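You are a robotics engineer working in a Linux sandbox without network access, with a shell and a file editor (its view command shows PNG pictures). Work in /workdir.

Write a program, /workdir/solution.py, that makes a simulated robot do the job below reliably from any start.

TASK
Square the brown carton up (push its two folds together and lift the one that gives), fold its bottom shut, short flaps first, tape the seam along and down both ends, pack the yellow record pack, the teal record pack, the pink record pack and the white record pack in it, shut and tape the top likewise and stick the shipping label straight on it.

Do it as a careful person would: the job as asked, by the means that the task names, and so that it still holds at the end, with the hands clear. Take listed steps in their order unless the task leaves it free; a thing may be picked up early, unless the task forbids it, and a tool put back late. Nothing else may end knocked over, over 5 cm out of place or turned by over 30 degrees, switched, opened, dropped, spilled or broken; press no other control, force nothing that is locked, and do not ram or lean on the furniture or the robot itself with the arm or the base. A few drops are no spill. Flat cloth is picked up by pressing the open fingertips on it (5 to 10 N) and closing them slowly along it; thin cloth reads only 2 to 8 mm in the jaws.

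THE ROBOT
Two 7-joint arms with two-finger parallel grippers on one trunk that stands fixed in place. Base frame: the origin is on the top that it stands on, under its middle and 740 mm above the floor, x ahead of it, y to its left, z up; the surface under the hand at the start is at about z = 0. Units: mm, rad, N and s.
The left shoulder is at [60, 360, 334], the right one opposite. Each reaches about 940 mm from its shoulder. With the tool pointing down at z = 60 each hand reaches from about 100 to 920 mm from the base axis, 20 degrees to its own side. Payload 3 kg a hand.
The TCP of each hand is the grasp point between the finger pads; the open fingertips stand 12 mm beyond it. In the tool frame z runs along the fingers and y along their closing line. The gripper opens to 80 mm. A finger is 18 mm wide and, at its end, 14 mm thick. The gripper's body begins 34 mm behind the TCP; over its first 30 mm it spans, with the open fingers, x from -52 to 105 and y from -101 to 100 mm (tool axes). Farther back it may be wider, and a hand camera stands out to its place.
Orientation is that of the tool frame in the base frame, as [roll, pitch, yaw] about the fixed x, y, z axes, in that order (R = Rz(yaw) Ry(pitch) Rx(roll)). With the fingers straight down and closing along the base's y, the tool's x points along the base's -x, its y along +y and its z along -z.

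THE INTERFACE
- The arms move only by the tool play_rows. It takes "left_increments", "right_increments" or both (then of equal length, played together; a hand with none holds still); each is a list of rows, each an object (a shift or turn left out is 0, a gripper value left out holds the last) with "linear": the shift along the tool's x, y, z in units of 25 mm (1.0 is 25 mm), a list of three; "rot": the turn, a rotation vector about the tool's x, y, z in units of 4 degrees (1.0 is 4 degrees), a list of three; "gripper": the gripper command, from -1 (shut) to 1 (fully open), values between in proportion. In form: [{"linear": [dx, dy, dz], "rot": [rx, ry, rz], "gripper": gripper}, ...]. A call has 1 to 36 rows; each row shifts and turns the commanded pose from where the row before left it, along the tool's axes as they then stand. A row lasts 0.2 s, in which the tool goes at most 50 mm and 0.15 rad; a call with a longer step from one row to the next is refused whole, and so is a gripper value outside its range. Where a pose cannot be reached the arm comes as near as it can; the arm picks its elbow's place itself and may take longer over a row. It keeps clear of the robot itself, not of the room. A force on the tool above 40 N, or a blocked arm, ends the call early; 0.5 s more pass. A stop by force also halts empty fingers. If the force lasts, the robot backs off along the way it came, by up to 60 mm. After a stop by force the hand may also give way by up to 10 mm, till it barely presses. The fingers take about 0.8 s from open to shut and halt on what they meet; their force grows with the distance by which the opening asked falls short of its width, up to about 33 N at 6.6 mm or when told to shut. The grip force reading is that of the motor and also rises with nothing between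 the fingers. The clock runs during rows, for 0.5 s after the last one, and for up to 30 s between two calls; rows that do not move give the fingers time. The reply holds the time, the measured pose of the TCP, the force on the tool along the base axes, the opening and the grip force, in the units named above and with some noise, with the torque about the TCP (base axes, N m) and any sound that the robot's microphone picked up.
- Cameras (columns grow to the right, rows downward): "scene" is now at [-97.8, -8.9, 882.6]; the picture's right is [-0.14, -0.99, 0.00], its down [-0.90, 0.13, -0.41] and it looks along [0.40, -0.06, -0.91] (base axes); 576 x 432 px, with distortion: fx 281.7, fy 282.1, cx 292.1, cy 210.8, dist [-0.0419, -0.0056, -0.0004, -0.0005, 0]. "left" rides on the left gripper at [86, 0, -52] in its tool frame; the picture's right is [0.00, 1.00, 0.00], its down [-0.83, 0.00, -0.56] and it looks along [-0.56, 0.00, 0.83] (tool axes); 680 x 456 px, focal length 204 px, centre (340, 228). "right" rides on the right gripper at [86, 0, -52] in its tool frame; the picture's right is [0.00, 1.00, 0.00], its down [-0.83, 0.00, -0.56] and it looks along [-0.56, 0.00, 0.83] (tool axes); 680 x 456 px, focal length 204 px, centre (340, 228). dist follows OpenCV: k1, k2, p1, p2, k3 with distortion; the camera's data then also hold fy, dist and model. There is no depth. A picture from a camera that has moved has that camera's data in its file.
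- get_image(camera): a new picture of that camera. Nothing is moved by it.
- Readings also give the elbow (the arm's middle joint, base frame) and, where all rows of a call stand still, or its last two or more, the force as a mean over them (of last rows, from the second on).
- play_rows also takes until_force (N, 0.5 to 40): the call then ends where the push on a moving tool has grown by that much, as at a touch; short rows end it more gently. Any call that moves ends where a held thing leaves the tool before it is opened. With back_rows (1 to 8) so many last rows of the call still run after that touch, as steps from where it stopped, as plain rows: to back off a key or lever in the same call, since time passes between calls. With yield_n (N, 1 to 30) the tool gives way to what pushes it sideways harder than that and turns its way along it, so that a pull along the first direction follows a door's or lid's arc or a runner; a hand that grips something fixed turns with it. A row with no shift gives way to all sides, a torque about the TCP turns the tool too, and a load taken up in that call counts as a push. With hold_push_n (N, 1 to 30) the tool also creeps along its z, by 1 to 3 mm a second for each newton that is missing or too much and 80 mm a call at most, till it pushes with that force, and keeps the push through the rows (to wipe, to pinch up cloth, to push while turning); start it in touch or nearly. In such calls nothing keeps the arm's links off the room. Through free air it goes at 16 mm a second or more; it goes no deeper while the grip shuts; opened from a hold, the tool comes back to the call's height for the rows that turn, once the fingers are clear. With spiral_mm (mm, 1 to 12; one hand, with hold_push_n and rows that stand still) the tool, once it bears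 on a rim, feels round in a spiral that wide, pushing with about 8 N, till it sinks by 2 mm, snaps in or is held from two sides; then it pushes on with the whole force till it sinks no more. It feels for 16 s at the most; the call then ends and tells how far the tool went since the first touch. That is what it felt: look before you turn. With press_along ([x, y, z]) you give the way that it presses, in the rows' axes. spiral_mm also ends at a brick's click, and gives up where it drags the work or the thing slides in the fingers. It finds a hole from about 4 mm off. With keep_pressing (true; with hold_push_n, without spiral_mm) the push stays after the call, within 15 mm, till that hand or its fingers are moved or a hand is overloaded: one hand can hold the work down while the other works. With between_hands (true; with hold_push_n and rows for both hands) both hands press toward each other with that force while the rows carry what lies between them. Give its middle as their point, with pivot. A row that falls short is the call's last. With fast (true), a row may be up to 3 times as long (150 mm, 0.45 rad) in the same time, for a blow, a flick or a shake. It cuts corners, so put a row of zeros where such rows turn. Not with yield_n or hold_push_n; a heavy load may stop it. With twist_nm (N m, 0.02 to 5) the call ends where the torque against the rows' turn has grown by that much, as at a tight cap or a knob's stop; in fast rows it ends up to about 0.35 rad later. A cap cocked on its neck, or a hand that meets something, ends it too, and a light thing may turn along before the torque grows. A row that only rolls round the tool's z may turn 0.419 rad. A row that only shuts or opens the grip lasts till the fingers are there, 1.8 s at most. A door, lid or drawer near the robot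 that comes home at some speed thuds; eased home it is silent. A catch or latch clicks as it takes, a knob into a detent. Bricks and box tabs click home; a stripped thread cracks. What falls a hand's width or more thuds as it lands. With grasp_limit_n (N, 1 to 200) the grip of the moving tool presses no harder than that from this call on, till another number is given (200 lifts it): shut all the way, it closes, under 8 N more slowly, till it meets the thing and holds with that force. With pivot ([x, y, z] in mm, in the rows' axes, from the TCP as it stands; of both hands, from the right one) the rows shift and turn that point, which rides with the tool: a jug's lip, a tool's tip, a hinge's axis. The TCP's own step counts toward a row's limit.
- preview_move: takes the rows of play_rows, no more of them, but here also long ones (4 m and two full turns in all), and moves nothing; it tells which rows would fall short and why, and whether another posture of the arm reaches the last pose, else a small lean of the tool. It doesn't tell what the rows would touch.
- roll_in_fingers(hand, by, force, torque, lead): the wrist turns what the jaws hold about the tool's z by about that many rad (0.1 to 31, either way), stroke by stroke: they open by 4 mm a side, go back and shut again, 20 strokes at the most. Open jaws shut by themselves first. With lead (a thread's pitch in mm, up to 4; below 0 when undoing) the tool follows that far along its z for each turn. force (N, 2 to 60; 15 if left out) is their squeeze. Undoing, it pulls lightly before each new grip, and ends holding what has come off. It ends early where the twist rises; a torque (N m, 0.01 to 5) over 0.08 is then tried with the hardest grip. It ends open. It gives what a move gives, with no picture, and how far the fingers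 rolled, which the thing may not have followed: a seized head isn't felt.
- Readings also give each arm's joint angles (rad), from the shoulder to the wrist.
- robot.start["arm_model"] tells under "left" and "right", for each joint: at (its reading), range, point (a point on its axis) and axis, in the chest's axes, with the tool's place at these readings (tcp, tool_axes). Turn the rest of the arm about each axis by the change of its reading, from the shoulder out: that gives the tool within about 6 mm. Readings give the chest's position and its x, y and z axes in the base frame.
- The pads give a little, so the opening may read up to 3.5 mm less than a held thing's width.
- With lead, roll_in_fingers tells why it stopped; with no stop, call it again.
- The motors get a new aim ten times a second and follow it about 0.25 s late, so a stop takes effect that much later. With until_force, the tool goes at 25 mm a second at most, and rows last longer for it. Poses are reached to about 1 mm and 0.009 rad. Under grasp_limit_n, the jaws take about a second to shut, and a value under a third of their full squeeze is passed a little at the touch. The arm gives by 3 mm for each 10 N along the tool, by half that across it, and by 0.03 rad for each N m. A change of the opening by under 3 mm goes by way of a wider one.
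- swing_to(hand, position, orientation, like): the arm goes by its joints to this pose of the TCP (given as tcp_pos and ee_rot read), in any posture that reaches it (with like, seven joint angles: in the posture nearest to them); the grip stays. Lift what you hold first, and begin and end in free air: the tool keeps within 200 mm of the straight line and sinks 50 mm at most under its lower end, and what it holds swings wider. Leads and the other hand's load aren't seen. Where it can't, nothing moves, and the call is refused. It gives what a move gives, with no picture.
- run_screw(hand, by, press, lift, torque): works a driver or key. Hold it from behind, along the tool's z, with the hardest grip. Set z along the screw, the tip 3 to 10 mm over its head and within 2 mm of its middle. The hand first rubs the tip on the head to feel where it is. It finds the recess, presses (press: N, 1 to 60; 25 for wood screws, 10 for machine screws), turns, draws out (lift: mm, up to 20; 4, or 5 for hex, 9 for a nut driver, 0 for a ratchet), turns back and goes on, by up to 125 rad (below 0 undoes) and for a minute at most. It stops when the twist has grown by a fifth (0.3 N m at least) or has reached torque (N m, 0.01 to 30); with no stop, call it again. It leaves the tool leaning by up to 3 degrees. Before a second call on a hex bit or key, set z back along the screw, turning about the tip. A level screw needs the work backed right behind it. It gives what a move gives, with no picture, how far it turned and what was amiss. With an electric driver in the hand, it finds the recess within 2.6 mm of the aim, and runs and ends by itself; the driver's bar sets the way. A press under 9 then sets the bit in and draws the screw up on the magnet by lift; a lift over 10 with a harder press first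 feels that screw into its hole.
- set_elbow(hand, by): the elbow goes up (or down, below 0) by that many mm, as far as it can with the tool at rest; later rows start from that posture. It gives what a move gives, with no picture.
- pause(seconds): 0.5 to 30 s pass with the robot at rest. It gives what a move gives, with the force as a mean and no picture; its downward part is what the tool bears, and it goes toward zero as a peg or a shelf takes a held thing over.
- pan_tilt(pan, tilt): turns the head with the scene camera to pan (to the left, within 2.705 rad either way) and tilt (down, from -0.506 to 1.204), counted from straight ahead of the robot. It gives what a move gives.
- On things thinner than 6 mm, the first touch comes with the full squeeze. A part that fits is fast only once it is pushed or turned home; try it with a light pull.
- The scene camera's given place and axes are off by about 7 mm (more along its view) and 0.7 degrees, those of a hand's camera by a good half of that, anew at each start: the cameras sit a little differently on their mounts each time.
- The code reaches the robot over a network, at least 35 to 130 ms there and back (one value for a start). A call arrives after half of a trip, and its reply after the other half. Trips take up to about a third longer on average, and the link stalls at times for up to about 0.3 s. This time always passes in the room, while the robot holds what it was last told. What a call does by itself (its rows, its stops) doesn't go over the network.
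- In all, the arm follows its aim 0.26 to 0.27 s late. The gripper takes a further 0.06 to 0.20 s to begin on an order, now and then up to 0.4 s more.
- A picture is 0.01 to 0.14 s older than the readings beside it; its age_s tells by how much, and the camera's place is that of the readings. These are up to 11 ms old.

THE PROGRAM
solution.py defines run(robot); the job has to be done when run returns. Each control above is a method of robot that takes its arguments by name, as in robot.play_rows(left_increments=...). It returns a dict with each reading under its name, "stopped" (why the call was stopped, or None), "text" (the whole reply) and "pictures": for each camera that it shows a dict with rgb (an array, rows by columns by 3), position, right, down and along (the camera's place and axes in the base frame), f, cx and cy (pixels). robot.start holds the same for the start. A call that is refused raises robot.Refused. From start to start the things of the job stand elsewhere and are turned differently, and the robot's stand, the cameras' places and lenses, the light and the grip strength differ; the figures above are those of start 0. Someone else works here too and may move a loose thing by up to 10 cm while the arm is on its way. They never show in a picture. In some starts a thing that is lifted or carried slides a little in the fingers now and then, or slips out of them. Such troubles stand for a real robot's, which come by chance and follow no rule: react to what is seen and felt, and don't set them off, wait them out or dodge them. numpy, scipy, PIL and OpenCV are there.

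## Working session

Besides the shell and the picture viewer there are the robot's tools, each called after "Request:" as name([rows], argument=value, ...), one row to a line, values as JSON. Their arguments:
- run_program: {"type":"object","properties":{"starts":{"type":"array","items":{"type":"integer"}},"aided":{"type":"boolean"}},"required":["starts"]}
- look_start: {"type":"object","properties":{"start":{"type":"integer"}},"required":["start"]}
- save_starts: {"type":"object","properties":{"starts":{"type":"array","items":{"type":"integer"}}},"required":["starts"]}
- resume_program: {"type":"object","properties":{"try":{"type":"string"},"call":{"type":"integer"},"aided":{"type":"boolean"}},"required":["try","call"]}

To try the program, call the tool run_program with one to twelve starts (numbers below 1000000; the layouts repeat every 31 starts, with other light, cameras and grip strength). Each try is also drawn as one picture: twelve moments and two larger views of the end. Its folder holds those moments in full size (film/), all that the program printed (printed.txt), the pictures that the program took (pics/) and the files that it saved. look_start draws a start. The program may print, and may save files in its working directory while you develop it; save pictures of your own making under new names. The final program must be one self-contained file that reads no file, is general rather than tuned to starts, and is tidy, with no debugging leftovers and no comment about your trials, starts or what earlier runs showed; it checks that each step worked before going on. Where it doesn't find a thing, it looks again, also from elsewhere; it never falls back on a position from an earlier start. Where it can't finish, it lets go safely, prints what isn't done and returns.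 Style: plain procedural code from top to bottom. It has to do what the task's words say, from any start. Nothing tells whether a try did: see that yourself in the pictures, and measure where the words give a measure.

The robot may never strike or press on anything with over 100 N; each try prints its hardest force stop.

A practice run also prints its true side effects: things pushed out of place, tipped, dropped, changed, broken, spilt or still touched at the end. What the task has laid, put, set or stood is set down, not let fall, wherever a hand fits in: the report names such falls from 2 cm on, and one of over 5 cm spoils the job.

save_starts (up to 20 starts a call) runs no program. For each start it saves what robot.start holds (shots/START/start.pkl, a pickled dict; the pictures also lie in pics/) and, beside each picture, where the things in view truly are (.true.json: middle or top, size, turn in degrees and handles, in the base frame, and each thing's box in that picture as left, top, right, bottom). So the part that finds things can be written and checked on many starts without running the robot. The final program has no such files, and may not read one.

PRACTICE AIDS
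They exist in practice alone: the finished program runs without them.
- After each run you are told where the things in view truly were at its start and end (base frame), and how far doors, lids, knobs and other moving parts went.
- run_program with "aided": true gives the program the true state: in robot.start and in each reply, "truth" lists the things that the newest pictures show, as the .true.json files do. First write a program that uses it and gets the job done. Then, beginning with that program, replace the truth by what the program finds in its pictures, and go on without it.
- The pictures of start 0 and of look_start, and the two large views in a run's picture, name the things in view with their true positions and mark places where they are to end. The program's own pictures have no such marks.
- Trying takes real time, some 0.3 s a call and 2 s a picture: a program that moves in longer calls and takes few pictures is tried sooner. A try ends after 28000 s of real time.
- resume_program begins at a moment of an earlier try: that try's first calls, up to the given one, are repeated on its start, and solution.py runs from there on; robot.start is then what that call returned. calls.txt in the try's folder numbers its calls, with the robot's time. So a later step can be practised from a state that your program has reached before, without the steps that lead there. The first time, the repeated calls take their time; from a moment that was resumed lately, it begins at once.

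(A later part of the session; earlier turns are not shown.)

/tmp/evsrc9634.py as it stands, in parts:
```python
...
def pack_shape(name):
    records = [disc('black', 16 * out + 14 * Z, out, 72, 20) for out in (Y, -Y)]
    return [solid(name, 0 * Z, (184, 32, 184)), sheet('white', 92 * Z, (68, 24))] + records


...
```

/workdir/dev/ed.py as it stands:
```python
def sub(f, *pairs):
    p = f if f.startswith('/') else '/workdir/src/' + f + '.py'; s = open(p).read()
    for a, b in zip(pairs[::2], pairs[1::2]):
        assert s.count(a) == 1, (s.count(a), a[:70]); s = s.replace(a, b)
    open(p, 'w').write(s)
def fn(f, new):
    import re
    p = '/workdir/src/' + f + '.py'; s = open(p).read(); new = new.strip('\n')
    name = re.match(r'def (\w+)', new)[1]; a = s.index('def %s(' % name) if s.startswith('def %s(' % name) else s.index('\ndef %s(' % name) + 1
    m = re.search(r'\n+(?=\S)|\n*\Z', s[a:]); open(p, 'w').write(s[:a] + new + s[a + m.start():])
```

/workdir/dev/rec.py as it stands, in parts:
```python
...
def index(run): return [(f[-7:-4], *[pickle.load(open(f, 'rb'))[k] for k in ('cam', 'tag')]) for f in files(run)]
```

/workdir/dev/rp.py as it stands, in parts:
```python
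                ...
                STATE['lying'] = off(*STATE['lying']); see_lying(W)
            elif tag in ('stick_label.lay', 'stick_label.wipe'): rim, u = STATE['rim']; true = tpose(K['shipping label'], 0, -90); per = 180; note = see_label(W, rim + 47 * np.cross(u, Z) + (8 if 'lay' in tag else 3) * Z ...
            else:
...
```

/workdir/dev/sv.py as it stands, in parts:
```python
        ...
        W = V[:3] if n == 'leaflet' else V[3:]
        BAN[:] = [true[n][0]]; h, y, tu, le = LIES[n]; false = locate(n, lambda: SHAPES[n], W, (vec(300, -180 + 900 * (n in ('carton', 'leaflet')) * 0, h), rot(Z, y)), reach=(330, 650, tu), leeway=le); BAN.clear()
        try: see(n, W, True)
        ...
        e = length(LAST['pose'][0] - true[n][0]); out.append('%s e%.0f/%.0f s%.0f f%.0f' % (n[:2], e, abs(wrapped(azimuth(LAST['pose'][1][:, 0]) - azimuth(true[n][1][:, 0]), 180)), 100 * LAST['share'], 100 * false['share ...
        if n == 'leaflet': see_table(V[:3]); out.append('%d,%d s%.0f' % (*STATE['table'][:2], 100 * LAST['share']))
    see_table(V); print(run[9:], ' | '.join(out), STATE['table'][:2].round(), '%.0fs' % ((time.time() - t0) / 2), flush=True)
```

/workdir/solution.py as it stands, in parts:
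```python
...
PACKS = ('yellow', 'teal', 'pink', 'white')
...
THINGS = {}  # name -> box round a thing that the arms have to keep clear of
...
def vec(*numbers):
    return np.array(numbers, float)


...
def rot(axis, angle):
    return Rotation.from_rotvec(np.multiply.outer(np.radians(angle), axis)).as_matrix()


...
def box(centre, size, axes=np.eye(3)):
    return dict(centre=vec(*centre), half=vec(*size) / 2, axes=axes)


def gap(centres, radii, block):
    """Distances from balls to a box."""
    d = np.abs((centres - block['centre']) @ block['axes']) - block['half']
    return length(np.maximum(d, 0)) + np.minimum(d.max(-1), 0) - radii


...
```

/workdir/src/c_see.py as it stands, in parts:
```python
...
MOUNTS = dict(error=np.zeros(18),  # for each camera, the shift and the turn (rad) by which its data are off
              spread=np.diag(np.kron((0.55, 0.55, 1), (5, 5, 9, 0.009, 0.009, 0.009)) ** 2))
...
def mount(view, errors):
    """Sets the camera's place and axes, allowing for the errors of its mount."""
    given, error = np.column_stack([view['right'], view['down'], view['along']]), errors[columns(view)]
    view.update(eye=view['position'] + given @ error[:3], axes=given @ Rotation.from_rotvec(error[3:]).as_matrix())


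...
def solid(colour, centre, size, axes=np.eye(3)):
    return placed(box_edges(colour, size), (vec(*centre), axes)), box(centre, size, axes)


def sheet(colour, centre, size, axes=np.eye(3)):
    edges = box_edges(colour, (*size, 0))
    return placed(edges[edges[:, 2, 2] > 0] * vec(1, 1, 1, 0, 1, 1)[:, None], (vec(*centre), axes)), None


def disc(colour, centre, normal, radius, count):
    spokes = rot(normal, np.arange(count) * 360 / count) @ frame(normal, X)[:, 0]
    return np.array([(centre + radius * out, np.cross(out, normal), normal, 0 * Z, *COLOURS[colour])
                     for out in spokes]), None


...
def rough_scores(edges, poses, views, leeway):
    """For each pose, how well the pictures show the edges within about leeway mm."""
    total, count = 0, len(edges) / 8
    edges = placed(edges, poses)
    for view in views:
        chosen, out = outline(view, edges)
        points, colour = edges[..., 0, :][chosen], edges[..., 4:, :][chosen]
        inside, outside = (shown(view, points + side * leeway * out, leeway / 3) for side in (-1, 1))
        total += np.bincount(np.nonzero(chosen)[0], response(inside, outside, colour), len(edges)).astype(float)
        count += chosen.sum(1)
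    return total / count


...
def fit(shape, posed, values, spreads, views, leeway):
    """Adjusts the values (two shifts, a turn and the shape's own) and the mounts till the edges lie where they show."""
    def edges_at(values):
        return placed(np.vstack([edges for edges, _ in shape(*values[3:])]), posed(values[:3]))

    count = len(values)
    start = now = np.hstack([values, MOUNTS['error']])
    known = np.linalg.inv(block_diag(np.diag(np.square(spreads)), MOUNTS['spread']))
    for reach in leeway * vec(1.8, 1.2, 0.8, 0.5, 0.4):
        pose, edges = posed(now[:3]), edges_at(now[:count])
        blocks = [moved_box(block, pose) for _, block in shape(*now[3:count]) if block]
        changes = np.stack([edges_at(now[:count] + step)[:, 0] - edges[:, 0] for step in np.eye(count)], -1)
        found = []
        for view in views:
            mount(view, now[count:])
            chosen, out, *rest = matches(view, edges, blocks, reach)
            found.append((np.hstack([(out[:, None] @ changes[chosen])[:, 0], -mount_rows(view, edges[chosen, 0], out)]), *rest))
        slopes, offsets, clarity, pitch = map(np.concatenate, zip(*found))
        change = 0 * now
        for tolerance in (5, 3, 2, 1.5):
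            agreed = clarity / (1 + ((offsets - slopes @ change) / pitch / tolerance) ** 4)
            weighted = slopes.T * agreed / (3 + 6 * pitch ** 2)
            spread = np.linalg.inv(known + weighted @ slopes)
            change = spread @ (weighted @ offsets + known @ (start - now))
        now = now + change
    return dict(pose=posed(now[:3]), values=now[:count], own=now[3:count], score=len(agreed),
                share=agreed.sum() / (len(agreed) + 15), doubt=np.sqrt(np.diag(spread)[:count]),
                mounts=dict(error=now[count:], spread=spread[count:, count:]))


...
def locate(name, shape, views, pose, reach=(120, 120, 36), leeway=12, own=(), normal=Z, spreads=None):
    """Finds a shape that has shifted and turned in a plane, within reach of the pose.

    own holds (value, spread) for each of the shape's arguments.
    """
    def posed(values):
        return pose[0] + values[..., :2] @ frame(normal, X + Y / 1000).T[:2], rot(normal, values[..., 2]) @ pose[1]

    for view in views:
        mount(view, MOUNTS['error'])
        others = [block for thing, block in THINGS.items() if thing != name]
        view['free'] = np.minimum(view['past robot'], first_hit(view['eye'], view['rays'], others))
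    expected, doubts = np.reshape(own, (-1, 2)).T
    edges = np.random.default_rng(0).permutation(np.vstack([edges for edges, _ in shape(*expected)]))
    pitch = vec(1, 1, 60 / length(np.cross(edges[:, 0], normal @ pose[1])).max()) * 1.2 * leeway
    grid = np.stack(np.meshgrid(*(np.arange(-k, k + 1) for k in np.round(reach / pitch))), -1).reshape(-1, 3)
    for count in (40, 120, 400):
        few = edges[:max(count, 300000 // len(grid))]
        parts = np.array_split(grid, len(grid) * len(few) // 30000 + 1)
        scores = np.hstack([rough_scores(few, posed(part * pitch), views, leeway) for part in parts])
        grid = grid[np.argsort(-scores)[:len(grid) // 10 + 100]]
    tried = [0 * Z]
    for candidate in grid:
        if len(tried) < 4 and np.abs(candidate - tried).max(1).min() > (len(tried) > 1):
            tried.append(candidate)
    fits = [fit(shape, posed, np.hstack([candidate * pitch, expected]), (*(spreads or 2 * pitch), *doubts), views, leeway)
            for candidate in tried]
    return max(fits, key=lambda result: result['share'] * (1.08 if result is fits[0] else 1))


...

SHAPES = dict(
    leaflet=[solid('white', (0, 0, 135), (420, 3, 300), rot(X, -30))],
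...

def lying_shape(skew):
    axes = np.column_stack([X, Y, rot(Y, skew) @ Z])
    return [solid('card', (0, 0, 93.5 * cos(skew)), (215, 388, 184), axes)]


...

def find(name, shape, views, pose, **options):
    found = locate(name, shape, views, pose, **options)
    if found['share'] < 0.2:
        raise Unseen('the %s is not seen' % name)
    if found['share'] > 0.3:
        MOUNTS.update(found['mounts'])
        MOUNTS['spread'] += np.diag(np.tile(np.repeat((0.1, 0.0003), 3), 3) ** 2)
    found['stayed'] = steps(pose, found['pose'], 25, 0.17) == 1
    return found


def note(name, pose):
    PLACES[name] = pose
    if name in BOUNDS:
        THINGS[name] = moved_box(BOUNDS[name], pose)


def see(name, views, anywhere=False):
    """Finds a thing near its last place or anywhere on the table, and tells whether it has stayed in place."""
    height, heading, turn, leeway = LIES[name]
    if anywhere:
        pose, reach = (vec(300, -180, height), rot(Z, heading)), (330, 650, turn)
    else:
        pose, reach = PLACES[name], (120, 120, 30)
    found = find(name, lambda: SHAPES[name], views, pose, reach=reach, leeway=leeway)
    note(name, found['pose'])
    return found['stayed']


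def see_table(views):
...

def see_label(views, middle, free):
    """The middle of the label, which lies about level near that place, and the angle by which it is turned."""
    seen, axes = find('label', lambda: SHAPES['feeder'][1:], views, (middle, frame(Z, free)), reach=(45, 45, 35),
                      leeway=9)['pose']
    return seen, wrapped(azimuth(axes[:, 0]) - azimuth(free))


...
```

```bash
cd /workdir/dev; cat /tmp/b.txt;  grep -v " mean " /tmp/a.txt | cut -c1-120; grep "label\." /tmp/a.txt; cat off2.py fake.py all.sh
```

```text
4 le e0/0 s68 f36 | 648,-832 s42 | fe e1/1 s56 f17 | ye e1/1 s40 f21 | te e0/1 s38 f28 | pi e1/0 s53 f24 | wh e1/1 s48 f30 | ca e0/1 s36 f21 | gu e0/0 s68 f15 [ 648. -830.] 30s
8 le e2/0 s71 f35 | 646,-830 s43 | fe e2/0 s66 f47 | ye e2/0 s45 f19 | te e1/0 s51 f22 | pi e2/1 s59 f21 | wh e0/0 s52 f29 | ca e2/0 s40 f25 | gu e1/0 s64 f13 [ 647. -829.] 33s
10 le e0/0 s69 f34 | 647,-832 s46 | fe e1/0 s61 f31 | ye e0/0 s39 f24 | te e2/0 s44 f27 | pi e1/0 s67 f19 | wh e1/0 s44 f30 | ca e1/0 s33 f18 | gu e1/0 s59 f7 [ 647. -830.] 33s
14 le e0/1 s65 f29 | 647,-830 s43 | fe e1/0 s63 f51 | ye e1/0 s46 f16 | te e0/1 s45 f24 | pi e1/0 s59 f19 | wh e2/0 s45 f35 | ca e2/0 s37 f21 | gu e1/0 s56 f12 [ 648. -829.] 26s
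15 le e2/1 s67 f33 | 649,-832 s39 | fe e0/0 s64 f42 | ye e1/0 s50 f21 | te e0/0 s49 f23 | pi e1/1 s54 f17 | wh e1/0 s48 f35 | ca e0/0 s41 f20 | gu e0/0 s64 f13 [ 649. -829.] 27s
17 le e1/0 s66 f33 | 648,-831 s42 | fe e2/0 s60 f18 | ye e0/1 s54 f23 | te e1/0 s44 f19 | pi e1/1 s52 f14 | wh e1/0 s43 f41 | ca e1/1 s37 f22 | gu e1/0 s63 f11 [ 647. -829.] 26s
19 le e2/0 s64 f27 | 646,-830 s44 | fe e2/1 s57 f37 | ye e1/1 s45 f16 | te e2/1 s43 f21 | pi e1/1 s53 f11 | wh e1/0 s45 f41 | ca e1/1 s33 f19 | gu e1/0 s54 f8 [ 647. -831.] 26s
25 le e0/0 s68 f32 | 648,-832 s42 | fe e1/0 s60 f44 | ye e1/0 s48 f19 | te e1/0 s38 f16 | pi e1/0 s56 f15 | wh e1/0 s38 f31 | ca e1/0 s35 f20 | gu e2/0 s58 f12 [ 647. -830.] 31s
6 le e1/0 s62 f33 | 647,-831 s41 | fe e2/0 s64 f54 | ye e1/0 s42 f20 | te e2/0 s47 f17 | pi e1/0 s60 f21 | wh e1/0 s35 f32 | ca e1/0 s35 f21 | gu e2/1 s67 f12 [ 647. -829.] 34s
21 le e1/0 s66 f33 | 647,-881 s42 | fe e1/0 s63 f25 | ye e1/0 s48 f19 | te e1/1 s47 f26 | pi e1/0 s51 f20 | wh e0/0 s45 f39 | ca e1/0 s38 f21 | gu e1/0 s58 f8 [ 647. -879.] 33s
   seam [1.0, 0.0]
   ends [1.0, 0.0, 0.88, 0.0]
   in yellow [0.4, 0.0, 0.0, 0.0]
   in teal [0.3, 0.45, 0.0, 0.0]
   in pink [0.38, 0.56, 0.39, 0.03]
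   in white [0.38, 0.49, 0.38, 0.52]
   seam [1.0, 0.0]
   label (array([265.3,  57.5, 216. ]), 3.190511515341143)
   label (array([280.9, 102.8, 211. ]), -14.169077805161578)
start8 438 stick_label.wipe:s^  [-17.1 -51.2   0.4] sh 0.26 sc 44 [] (array([280.9, 102.8, 211. ]), -14.169077805161578)
start10 66 drag:s  [ 0.3  1.  -0.2] sh 0.20 sc 59 [] UNSEEN
   seam [1.0, 0.0]
   ends [1.0, 0.0, 1.0, 0.0]
   in yellow [0.42, 0.01, 0.0, 0.0]
   in teal [0.33, 0.54, 0.0, 0.0]
   in pink [0.38, 0.61, 0.38, 0.02]
   in white [0.38, 0.57, 0.38, 0.54]
   seam [1.0, 0.0]
start10 405 stick_label.lay:lrs^  [ 0.6 -2.5  5.7] sh 0.18 sc 81 [] UNSEEN
   seam [1.0, 0.0]
   ends [1.0, 0.0, 1.0, 0.0]
   in yellow [0.36, 0.02, 0.0, 0.0]
   in teal [0.31, 0.5, 0.0, 0.0]
   in pink [0.38, 0.6, 0.38, 0.02]
   in white [0.37, 0.57, 0.38, 0.5]
start15 369 tape/put_gun_back/see_held_gun:r^  [-2.7  0.1  8.8] sh 0.39 sc 64 [] 
   seam [1.0, 0.0]
   label (array([264.2,  57.9, 216. ]), 2.2892921506224866)
   seam [1.0, 0.0]
   ends [1.0, 0.0, 0.94, 0.0]
   in yellow [0.36, 0.0, 0.0, 0.0]
   in teal [0.29, 0.47, 0.0, 0.0]
   in pink [0.33, 0.49, 0.41, 0.03]
   in white [0.29, 0.49, 0.4, 0.54]
   seam [1.0, 0.0]
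   label (array([266.2,  50.9, 216. ]), 6.122087827202563)
start17 405 stick_label.lay:lrs^  [-0.8 -1.1  5.9] sh 0.21 sc 94 [] (array([266.2,  50.9, 216. ]), 6.122087827202563)
start8 438 stick_label.wipe:s^  [-17.1 -51.2   0.4] sh 0.26 sc 44 [] (array([280.9, 102.8, 211. ]), -14.169077805161578)
start10 405 stick_label.lay:lrs^  [ 0.6 -2.5  5.7] sh 0.18 sc 81 [] UNSEEN
start17 405 stick_label.lay:lrs^  [-0.8 -1.1  5.9] sh 0.21 sc 94 [] (array([266.2,  50.9, 216. ]), 6.122087827202563)
stick_label.lay:lrs^                 n4   mean [-0.4 -1.   3.7] sd [0.9 0.9 2.1] share 18..25 score>81 0.2s
stick_label.wipe:s^                  n1   mean [-17.1 -51.2   0.4] sd [0. 0. 0.] share 26..26 score>44 0.1s
import json, sys, builtins
sys.path.insert(0, '/workdir/dev')
for _f in ('a_base', 'b_arm', 'c_truth', 'd_job', 'z_dev'): exec(compile(open('/workdir/src/%s.py' % _f).read(), '/workdir/src/%s.py' % _f, 'exec'))
print = builtins.print
GUNS = {0:(154,-582,10),1:(142,-627,-3),2:(222,-617,6),3:(198,-688,13),4:(216,-628,12),5:(165,-617,-7),6:(148,-583,-19),7:(108,-598,-2),8:(167,-594,7),9:(142,-557,-1),10:(163,-579,14),11:(175,-669,0),21:(150,-660,0),25:(158,-598,-2),12:(204,-643,-2),13:(226,-593,0),14:(145,-534,9),15:(138,-606,-20),16:(251,-610,1),17:(150,-646,-8),18:(153,-514,-2),19:(149,-540,-6)}
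OUT = []
def log(*a):
    if 'COST' in str(a[0]) and float(a[0].split()[1]) > .8: OUT.append('%s:c%s' % (a[1], a[0].split()[1]))
    elif 'Traceback' in str(a[0]) or 'Error' in str(a[0]): print(*a)
class Fake:
    class Refused(Exception): pass
    def __init__(s, n):
        r = pickle.load(open(f'/workdir/shots/{n%31}/start.pkl', 'rb')); s.q = {h: np.array(r[h + '_joint angles']) for h in (L, R)}; s.w = {L: 80., R: 80.}; s.t = 0; s.worst = {}
        s.start = s.reply()
        s.start['truth'] = [t for c in ['scene','left','right'] for t in json.load(open(f'/workdir/shots/{n%31}/pics/000_{c}.true.json'))['things']]
        g = GUNS.get(n, GUNS[25]); s.start['truth'].append(dict(name='red tape gun', centre=[*g[:2], 29], yaw=g[2]))
    def reply(s, stopped=None):
        r = dict(time_s=s.t, stopped=stopped, heard='rip, snap'); w = where()
        for h in (L, R):
            p, Q = tool(h, s.q[h]); wd = s.w[h] or (30 if 'take_pack' in w else 22 if 'take_gun' in w else 0)
            fz = 5 if 'label' in w else 9.5 if h == L else (0 if 'tape' in w and p[2] < STATE['rim'][0][2] + 150 else 5)
            r.update({h + '_tcp_pos': p, h + '_ee_rot': Rotation.from_matrix(Q).as_euler('xyz'), h + '_ft_force': [0, -8 * SIGN[h], fz], h + '_width': wd, h + '_joint angles': s.q[h]})
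        return r
    def check(s):
        body = BODY.copy(); B = {}; v = {}
        for h in (L, R):
            body[:6, 2] = BODY[:6, 2] - np.sign(BODY[:6, 2]) * (40 - s.w[h] / 2); B[h] = c, r = balls(h, s.q[h], body)
            v['lim' + h[0]] = np.minimum(s.q[h] - LOWEST, HIGHEST - s.q[h]).min() * 200; v['own' + h[0]] = apart(c[:30], r[:30], c[-10:], r[-10:])
            for n, b in [*zip(('post', 'foot', 'bracket', 'table'), FIXED), *THINGS.items()]: v[h[0] + '-' + n] = gap(c[6:-4], r[6:-4], b).min()
        v['arms'] = apart(*B[L], *B[R])
        if R in LOAD:
            ld = LOAD[R]; p, Q = tool(R, s.q[R]); c = p + ld[:, :3] @ Q.T
            for n, b in [('post', FIXED[0]), *THINGS.items()]: v['load-' + n] = gap(c, ld[:, 3], b).min() + 12
            if 'label' not in where(): v['load-L'] = apart(c, ld[:, 3], *B[L]) + 8
        w = where().split('/')[0]
        for k in v:
            if v[k] < s.worst.get((w, k), (7,))[0]: s.worst[w, k] = v[k], dict(s.q), room()
    def play_rows(s, **kw):
        hs = [h for h in (L, R) if h + '_increments' in kw]; P = {h: tool(h, s.q[h]) for h in hs}; n = len(kw[hs[0] + '_increments'])
        for k in range(n if 'until_force' not in kw else int(n * (.5 if len(hs) == 2 else .65))):
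            for h in hs:
                row = kw[h + '_increments'][k]; p, Q = P[h]
                new = p + Q @ vec(*row['linear']) * 25, Q @ Rotation.from_rotvec(np.radians(vec(*row['rot']) * 4)).as_matrix()
                s.q[h] = trace(h, s.q[h], [P[h], new])[-1, 0]; P[h] = new
                if 'gripper' in row: s.w[h] = 40 * row['gripper'] + 40
            s.t += .2
            if k % 3 == 0: s.check()
        s.t += .6; s.check(); return s.reply("row's line" if 'until_force' in kw else None)
    def swing_to(s, hand, position, orientation, like):
        for q in np.linspace(s.q[hand], like, 7)[1:]: s.q[hand] = q; s.check()
        s.t += 2.5; return s.reply()
    def set_elbow(s, hand, by):
        qs = postures(hand, tool(hand, s.q[hand]))
        for _ in range(60):
            near = qs[np.abs(qs - s.q[hand]).max(1) < .3]
            if len(near): s.q[hand] = near[np.argmax(links(hand, near)[0][:, 3, 2])]
        s.t += 3; s.check(); return s.reply()
    def get_image(s, camera): return {'pictures': {camera: None}}
def fake(n):
    for d in (STATE, AIM, LOAD, THINGS, DEV['truth'], OUT): d.clear()
    DEV['fake'] = 1; DEV['table'] = json.load(open('/workdir/dev/tables.json'))[str(n)]; return Fake(n)
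def views(items, out='/tmp/m.png', vs=((0, 90), (20, 25), (180, 15)), sc=.42):
    from model import draw
    cv2.imwrite(out, np.vstack([np.hstack([draw([np.column_stack(balls(h, q)) for h, q in qs.items()], [dict(c=b['centre'], h=b['half'], Q=b['axes'], name='', col=(120,160,200) if b['half'][1] < 700 else (200,220,230)) for b in boxes if b['half'][2] < 400], az, el, c=(250, -50, 250), sc=sc, size=(500, 380)) for az, el in vs]) for qs, boxes in items]))

import os
os.makedirs('/tmp/snap', exist_ok=True)
_src = open('/workdir/src/b_arm.py').read(); _s = _src[_src.index('def strain'):_src.index('def ranked')].replace('def strain', 'def parts')
exec(_s[:_s.index('    return (np.exp')] + '    return dict(palm=palm, slack=slack*100, arm=arm, own=own, stretch=stretch*100, inward=inward)\n')
def restore(n, a):
    f = fake(n); keep(f.start); STATE.update(robot=f, readings=f.start); AIM.update({h: measured(h) for h in (L, R)})
    if a:
        ds = pickle.load(open(f'/tmp/snap/{n}_{a}.pkl', 'rb')); f.q, f.w = ds[4:]
        for d, v in zip((STATE, AIM, LOAD, THINGS), ds): d.update(v)
    return f
def part(n, a=0, b=99):
    f = restore(n, a)
    for k, (what, step, args) in list(enumerate(job()))[a:b + 1]:
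        try: step(*args)
        except Trouble as e: OUT.append('STOP %d %s' % (k, e)); break
        pickle.dump([{k: v for k, v in STATE.items() if k != 'robot'}, AIM, LOAD, THINGS, f.q, f.w], open(f'/tmp/snap/{n}_{k+1}.pkl', 'wb'))
    return f
HUSH = {'l-table': 4, 'r-gun': 3}
if __name__ == '__main__' and sys.argv[0].endswith('off2.py'):
    a, b = map(int, sys.argv[1].split('-'))
    for n in map(int, sys.argv[2:]):
        t = time.time()
        try: f = part(n, a, b)
        except FileNotFoundError: continue
        w = ['%s:%s=%d' % (*k, v[0]) for k, v in f.worst.items() if v[0] < HUSH.get(k[1], 99)]
        if w or OUT: print(n, 't%d cpu%d' % (f.t, time.time() - t), *OUT, '|', *w, flush=True)
class Fake:
    """Kinematic stand-in for the robot, for offline checks."""
    class Refused(Exception): pass
    def __init__(s, n):
        r = pickle.load(open(f'/workdir/shots/{n%31}/start.pkl', 'rb')); s.q = {h: np.array(r[h + '_joint angles']) for h in (L, R)}; s.w = {L: 80., R: 80.}; s.t = 0; s.hist = []
        s.start = s.reply(); s.worst = {}
    def reply(s):
        r = dict(time_s=s.t, stopped=None)
        for h in (L, R):
            O, M = chain(h, s.q[h]); r.update({h + '_tcp_pos': O[6], h + '_ee_rot': Rot.from_matrix(M[6]).as_euler('xyz'), h + '_ft_force': [0, 0, 0], h + '_wrist_torque': [0, 0, 0], h + '_width': s.w[h], h + '_joint angles': s.q[h]})
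        return r
    def check(s):
        B = {h: balls(h, s.q[h], s.w[h]) for h in (L, R)}; v = {'arms': apart(*B[L], *B[R])}
        for h in (L, R):
            c, r = B[h]; v['lim' + h[0]] = np.minimum(s.q[h] - LO, HI - s.q[h]).min() * 100; v['own' + h[0]] = apart(c[:NW], r[:NW], c[-10:], r[-10:])
            for b in room(): v[h[0] + ':' + b['name']] = gap(c[NF:-4], r[NF:-4], b).min()
        ld = S['load'].get(R)
        if ld is not None:
            p, Q = tool(R, s.q[R]); c = p + ld[:, :3] @ Q.T
            if ld is PACKLOAD: v['30-tilt'] = 30 - np.degrees(np.arccos(min(1, -Q[2, 2])))
            for b in room():
                if b['name'] != 'table': v['load:' + b['name']] = gap(c, ld[:, 3], b).min() + 8
            v['load:L'] = apart(c, ld[:, 3], *B[L])
        for k in v: s.worst[k] = min(s.worst.get(k, 1e9), v[k])
    def report(s):
        out = ' '.join('%s=%.0f' % kv for kv in s.worst.items() if kv[1] < 15); s.worst = {}; return out
    def play_rows(s, **kw):
        hs = [h for h in (L, R) if h + '_increments' in kw]; P = {}
        for h in hs: O, M = chain(h, s.q[h]); P[h] = O[6], M[6]
        for k in range(len(kw[hs[0] + '_increments'])):
            for h in hs:
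                row = kw[h + '_increments'][k]; p, Q = P[h]; g = .5 if 'until_force' in kw else 1
                new = p + Q @ vec(*row['linear']) * 25, Q @ Rot.from_rotvec(np.radians(vec(*row['rot']) * 4)).as_matrix()
                s.q[h] = trace(h, s.q[h], [P[h], new])[-1, 0]; P[h] = new
                if 'gripper' in row: s.w[h] = 40 * row['gripper'] + 40
            s.t += .2
            if k % 2 == 0: s.check()
        s.t += .6; s.check(); s.hist.append((dict(s.q), room())); return s.reply()
    def swing_to(s, hand, position, orientation, like):
        for q in np.linspace(s.q[hand], like, 9)[1:]: s.q[hand] = q; s.check()
        s.t += 2.5; s.hist.append((dict(s.q), room())); return s.reply()
    def set_elbow(s, hand, by):
        h = hand; p, Q = tool(h, s.q[h])
        for _ in range(60):
            qs = ik(h, p, Q, n=600, margin=.05); qs = qs[np.abs(qs - s.q[h]).max(1) < .25]
            if len(qs): s.q[h] = qs[np.argmax(chain(h, qs)[0][:, 3, 2])]
        s.t += 3; s.check(); return s.reply()
    def pause(s, seconds): return s.reply()
    def get_image(s, camera): return {'pictures': {camera: None}}
def fake(n):
    f = Fake(n); init(f); load(n); S['load'] = {}; return f
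def quiet():
    global log
    log = lambda *a: None
#!/bin/bash
# all.sh a-b [starts]: offline check of job steps a..b (0 survey,1-4 park,5 drag,6 square,7 stand,8 shut,9 tape,10 turn,11 splay,12-15 stow,16 shut,17 tape,18 label)
cd /workdir/dev; export OMP_NUM_THREADS=1; r=$1; shift; S=(${@:-$(seq 0 25)}); h=$((${#S[@]}/2))
python3 off2.py $r ${S[@]:0:$h} > /tmp/o1.txt 2>&1 & python3 off2.py $r ${S[@]:$h} > /tmp/o2.txt 2>&1; wait; cat /tmp/o1.txt /tmp/o2.txt | cut -c1-260
```

```bash
cd /workdir/dev; pkill -f sv.py; python3 - <<'E'
from ed import *
import json
json.dump({str(k):[647,-880 if k in (1,3,11,21,22,23,24) else -830] for k in range(26)},open('tables.json','w'))
s=open('/workdir/src/c_see.py').read()
a=s.index('SHAPES = dict('); b=s.index('def lying_shape')
s=s[:a]+'''def pack_shape(colour):
    records = [disc('black', 16 * out + 14 * Z, out, 72, 20) for out in (Y, -Y)]
    return [solid(colour, 0 * Z, (184, 32, 184)), sheet('white', 92 * Z, (68, 24))] + records


SHAPES = dict(
    leaflet=[solid('white', (0, 0, 135), (420, 3, 300), rot(X, -30))],
    gun=[solid('red', (-88, -17, 0), (128, 20.5, 26)), disc('orange', (36.3, 10, 24.5), Z, 53.7, 48),
         disc('red', (36.3, 10, 24.5), Z, 36.3, 20), disc('black', (141.5, -50.4, 25), Z, 12, 12)],
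    carton=[solid('card', 6 * Z, (388, 388, 12))],
    yellow=pack_shape('yellow'), teal=pack_shape('teal'), pink=pack_shape('pink'),
    feeder=[solid('slate', (-29, 0, -38), (106, 114, 73)), sheet('white', 0 * Z, (114, 76))],
    white=pack_shape('white'))
BOUNDS = dict({name: shape[0][1] for name, shape in SHAPES.items() if name != 'carton'},
              feeder=box((-26, 0, -38), (118, 120, 74)), gun=box(0 * Z, (306, 126, 30)))
LIES = dict(  # the origin's height, the heading give or take so much, and the share of the edges that has to show
    leaflet=(0, -90, 50, 0.4), gun=(29, 0, 80, 0.3), carton=(0, -90, 40, 0.15), feeder=(75, 180, 80, 0.3),
    **{name: (92, -90, 90, 0.24) for name in PACKS})


def label_shape(lift, pitch, roll):
    edges, _ = sheet('white', lift * Z, (114, 76), rot(Y, -pitch) @ rot(X, roll))
    return [(edges[edges[:, 0, 0] - edges[:, 0, 1] < 35], None)]  # the corner by which it is held is left out


'''+s[b:]
open('/workdir/src/c_see.py','w').write(s)
fn('c_see','''
def see(name, views, anywhere=False):
    """Finds a thing near its last place or anywhere on the table, and tells whether it has stayed in place."""
    height, heading, turn, least = LIES[name]
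    if anywhere:
        pose, reach, least = (vec(300, -180, height), rot(Z, heading)), (320, 620, turn), least + 0.08
    else:
        pose, reach = PLACES[name], (120, 120, 30)
    found = find(name, lambda: SHAPES[name], views, pose, least, reach=reach, leeway=12 if height else 17)
    note(name, found['pose'])
    return found['stayed']
''')
sub('c_see',"def find(name, shape, views, pose, **options):","def find(name, shape, views, pose, least=0.17, **options):","['share'] < 0.2:","['share'] < least:",
"(len(agreed) + 15)","(len(agreed) + 15 * len(views))","len(edges) / 8","len(edges) * len(views) / 12",
"lambda: SHAPES['feeder'][1:], views","label_shape, views","leeway=9)","leeway=9, own=[(4 * held, 0.1 + 5 * held)] * 2 + [(0, 0.1 + 5 * held)])","def see_label(views, middle, free):","def see_label(views, middle, free, held):",
"""    for view in views:
        mount(view, MOUNTS['error'])
        others = [block for thing, block in THINGS.items() if thing != name]
""","""    others = [block for thing, block in THINGS.items() if thing != name]
    for view in views:
        mount(view, MOUNTS['error'])
""",
"    for count in (40, 120, 400):\n","""    for block in others:
        grid = grid[gap(posed(grid * pitch)[0], 10, block) > 0]
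    for count in (40, 120, 400):
""")
sub('/workdir/dev/rp.py',"(8 if 'lay' in tag else 3) * Z, -u)","3 * Z, -u, 'lay' in tag)")
sub('/workdir/dev/sv.py',"h, y, tu, le = LIES[n];","h, y, tu, le = LIES[n]; le = 12 if h else 17;","(330, 650, tu)","(320, 620, tu)","        if n == 'leaflet': see_table","        if n in ('white', 'feeder'): out[-1] += '@%d,%d' % tuple(false['pose'][0][:2])\n        if n == 'leaflet': see_table","false = locate(n,","false = dict(share=0, pose=true[n]) if n not in ('white', 'feeder') else locate(n,")
E
export OMP_NUM_THREADS=1; R="064_start8 064_start10 064_start15 064_start17"; (python3 sv.py 064_start{8,14,17,19,25} 063_start{6,21}  > /tmp/b.txt &) ; python3 rp.py -k 'label\.' -d bad -t 0 $R | grep -v "^ "
```

```text
start8 419 stick_label.lay:lrs^  [ 0.3 -1.1  0.3] sh 0.50 sc 68 [ 4.6  0.3 -8.3] (array([267.3,  56.9, 211. ]), 1.8081714392458252)
start8 438 stick_label.wipe:s^  [-17.6 -53.    2.5] sh 0.15 sc 30 [-0.  0. -0.] UNSEEN
start10 405 stick_label.lay:lrs^  [ 0.5 -1.8  0.7] sh 0.43 sc 60 [ 3.6  0.3 -7.2] (array([268.5,  56.2, 211. ]), 0.6872341100853987)
start15 401 stick_label.lay:lrs^  [ 0.7 -0.7  0.8] sh 0.48 sc 66 [ 4.6  0.5 -7.8] (array([264.7,  57.3, 211. ]), 1.6073134692850886)
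start17 405 stick_label.lay:lrs^  [ 0.6 -0.6  0.5] sh 0.47 sc 67 [ 3.7  0.2 -7.2] (array([267.6,  51.4, 211. ]), 0.7071913682179911)
stick_label.lay:lrs^                 n4   mean [ 0.5 -1.1  0.6] sd [0.2 0.5 0.2] share 43..50 score>60 0.2s
stick_label.wipe:s^                  n1   mean [-17.6 -53.    2.5] sd [0. 0. 0.] share 15..15 score>30 0.1s
```

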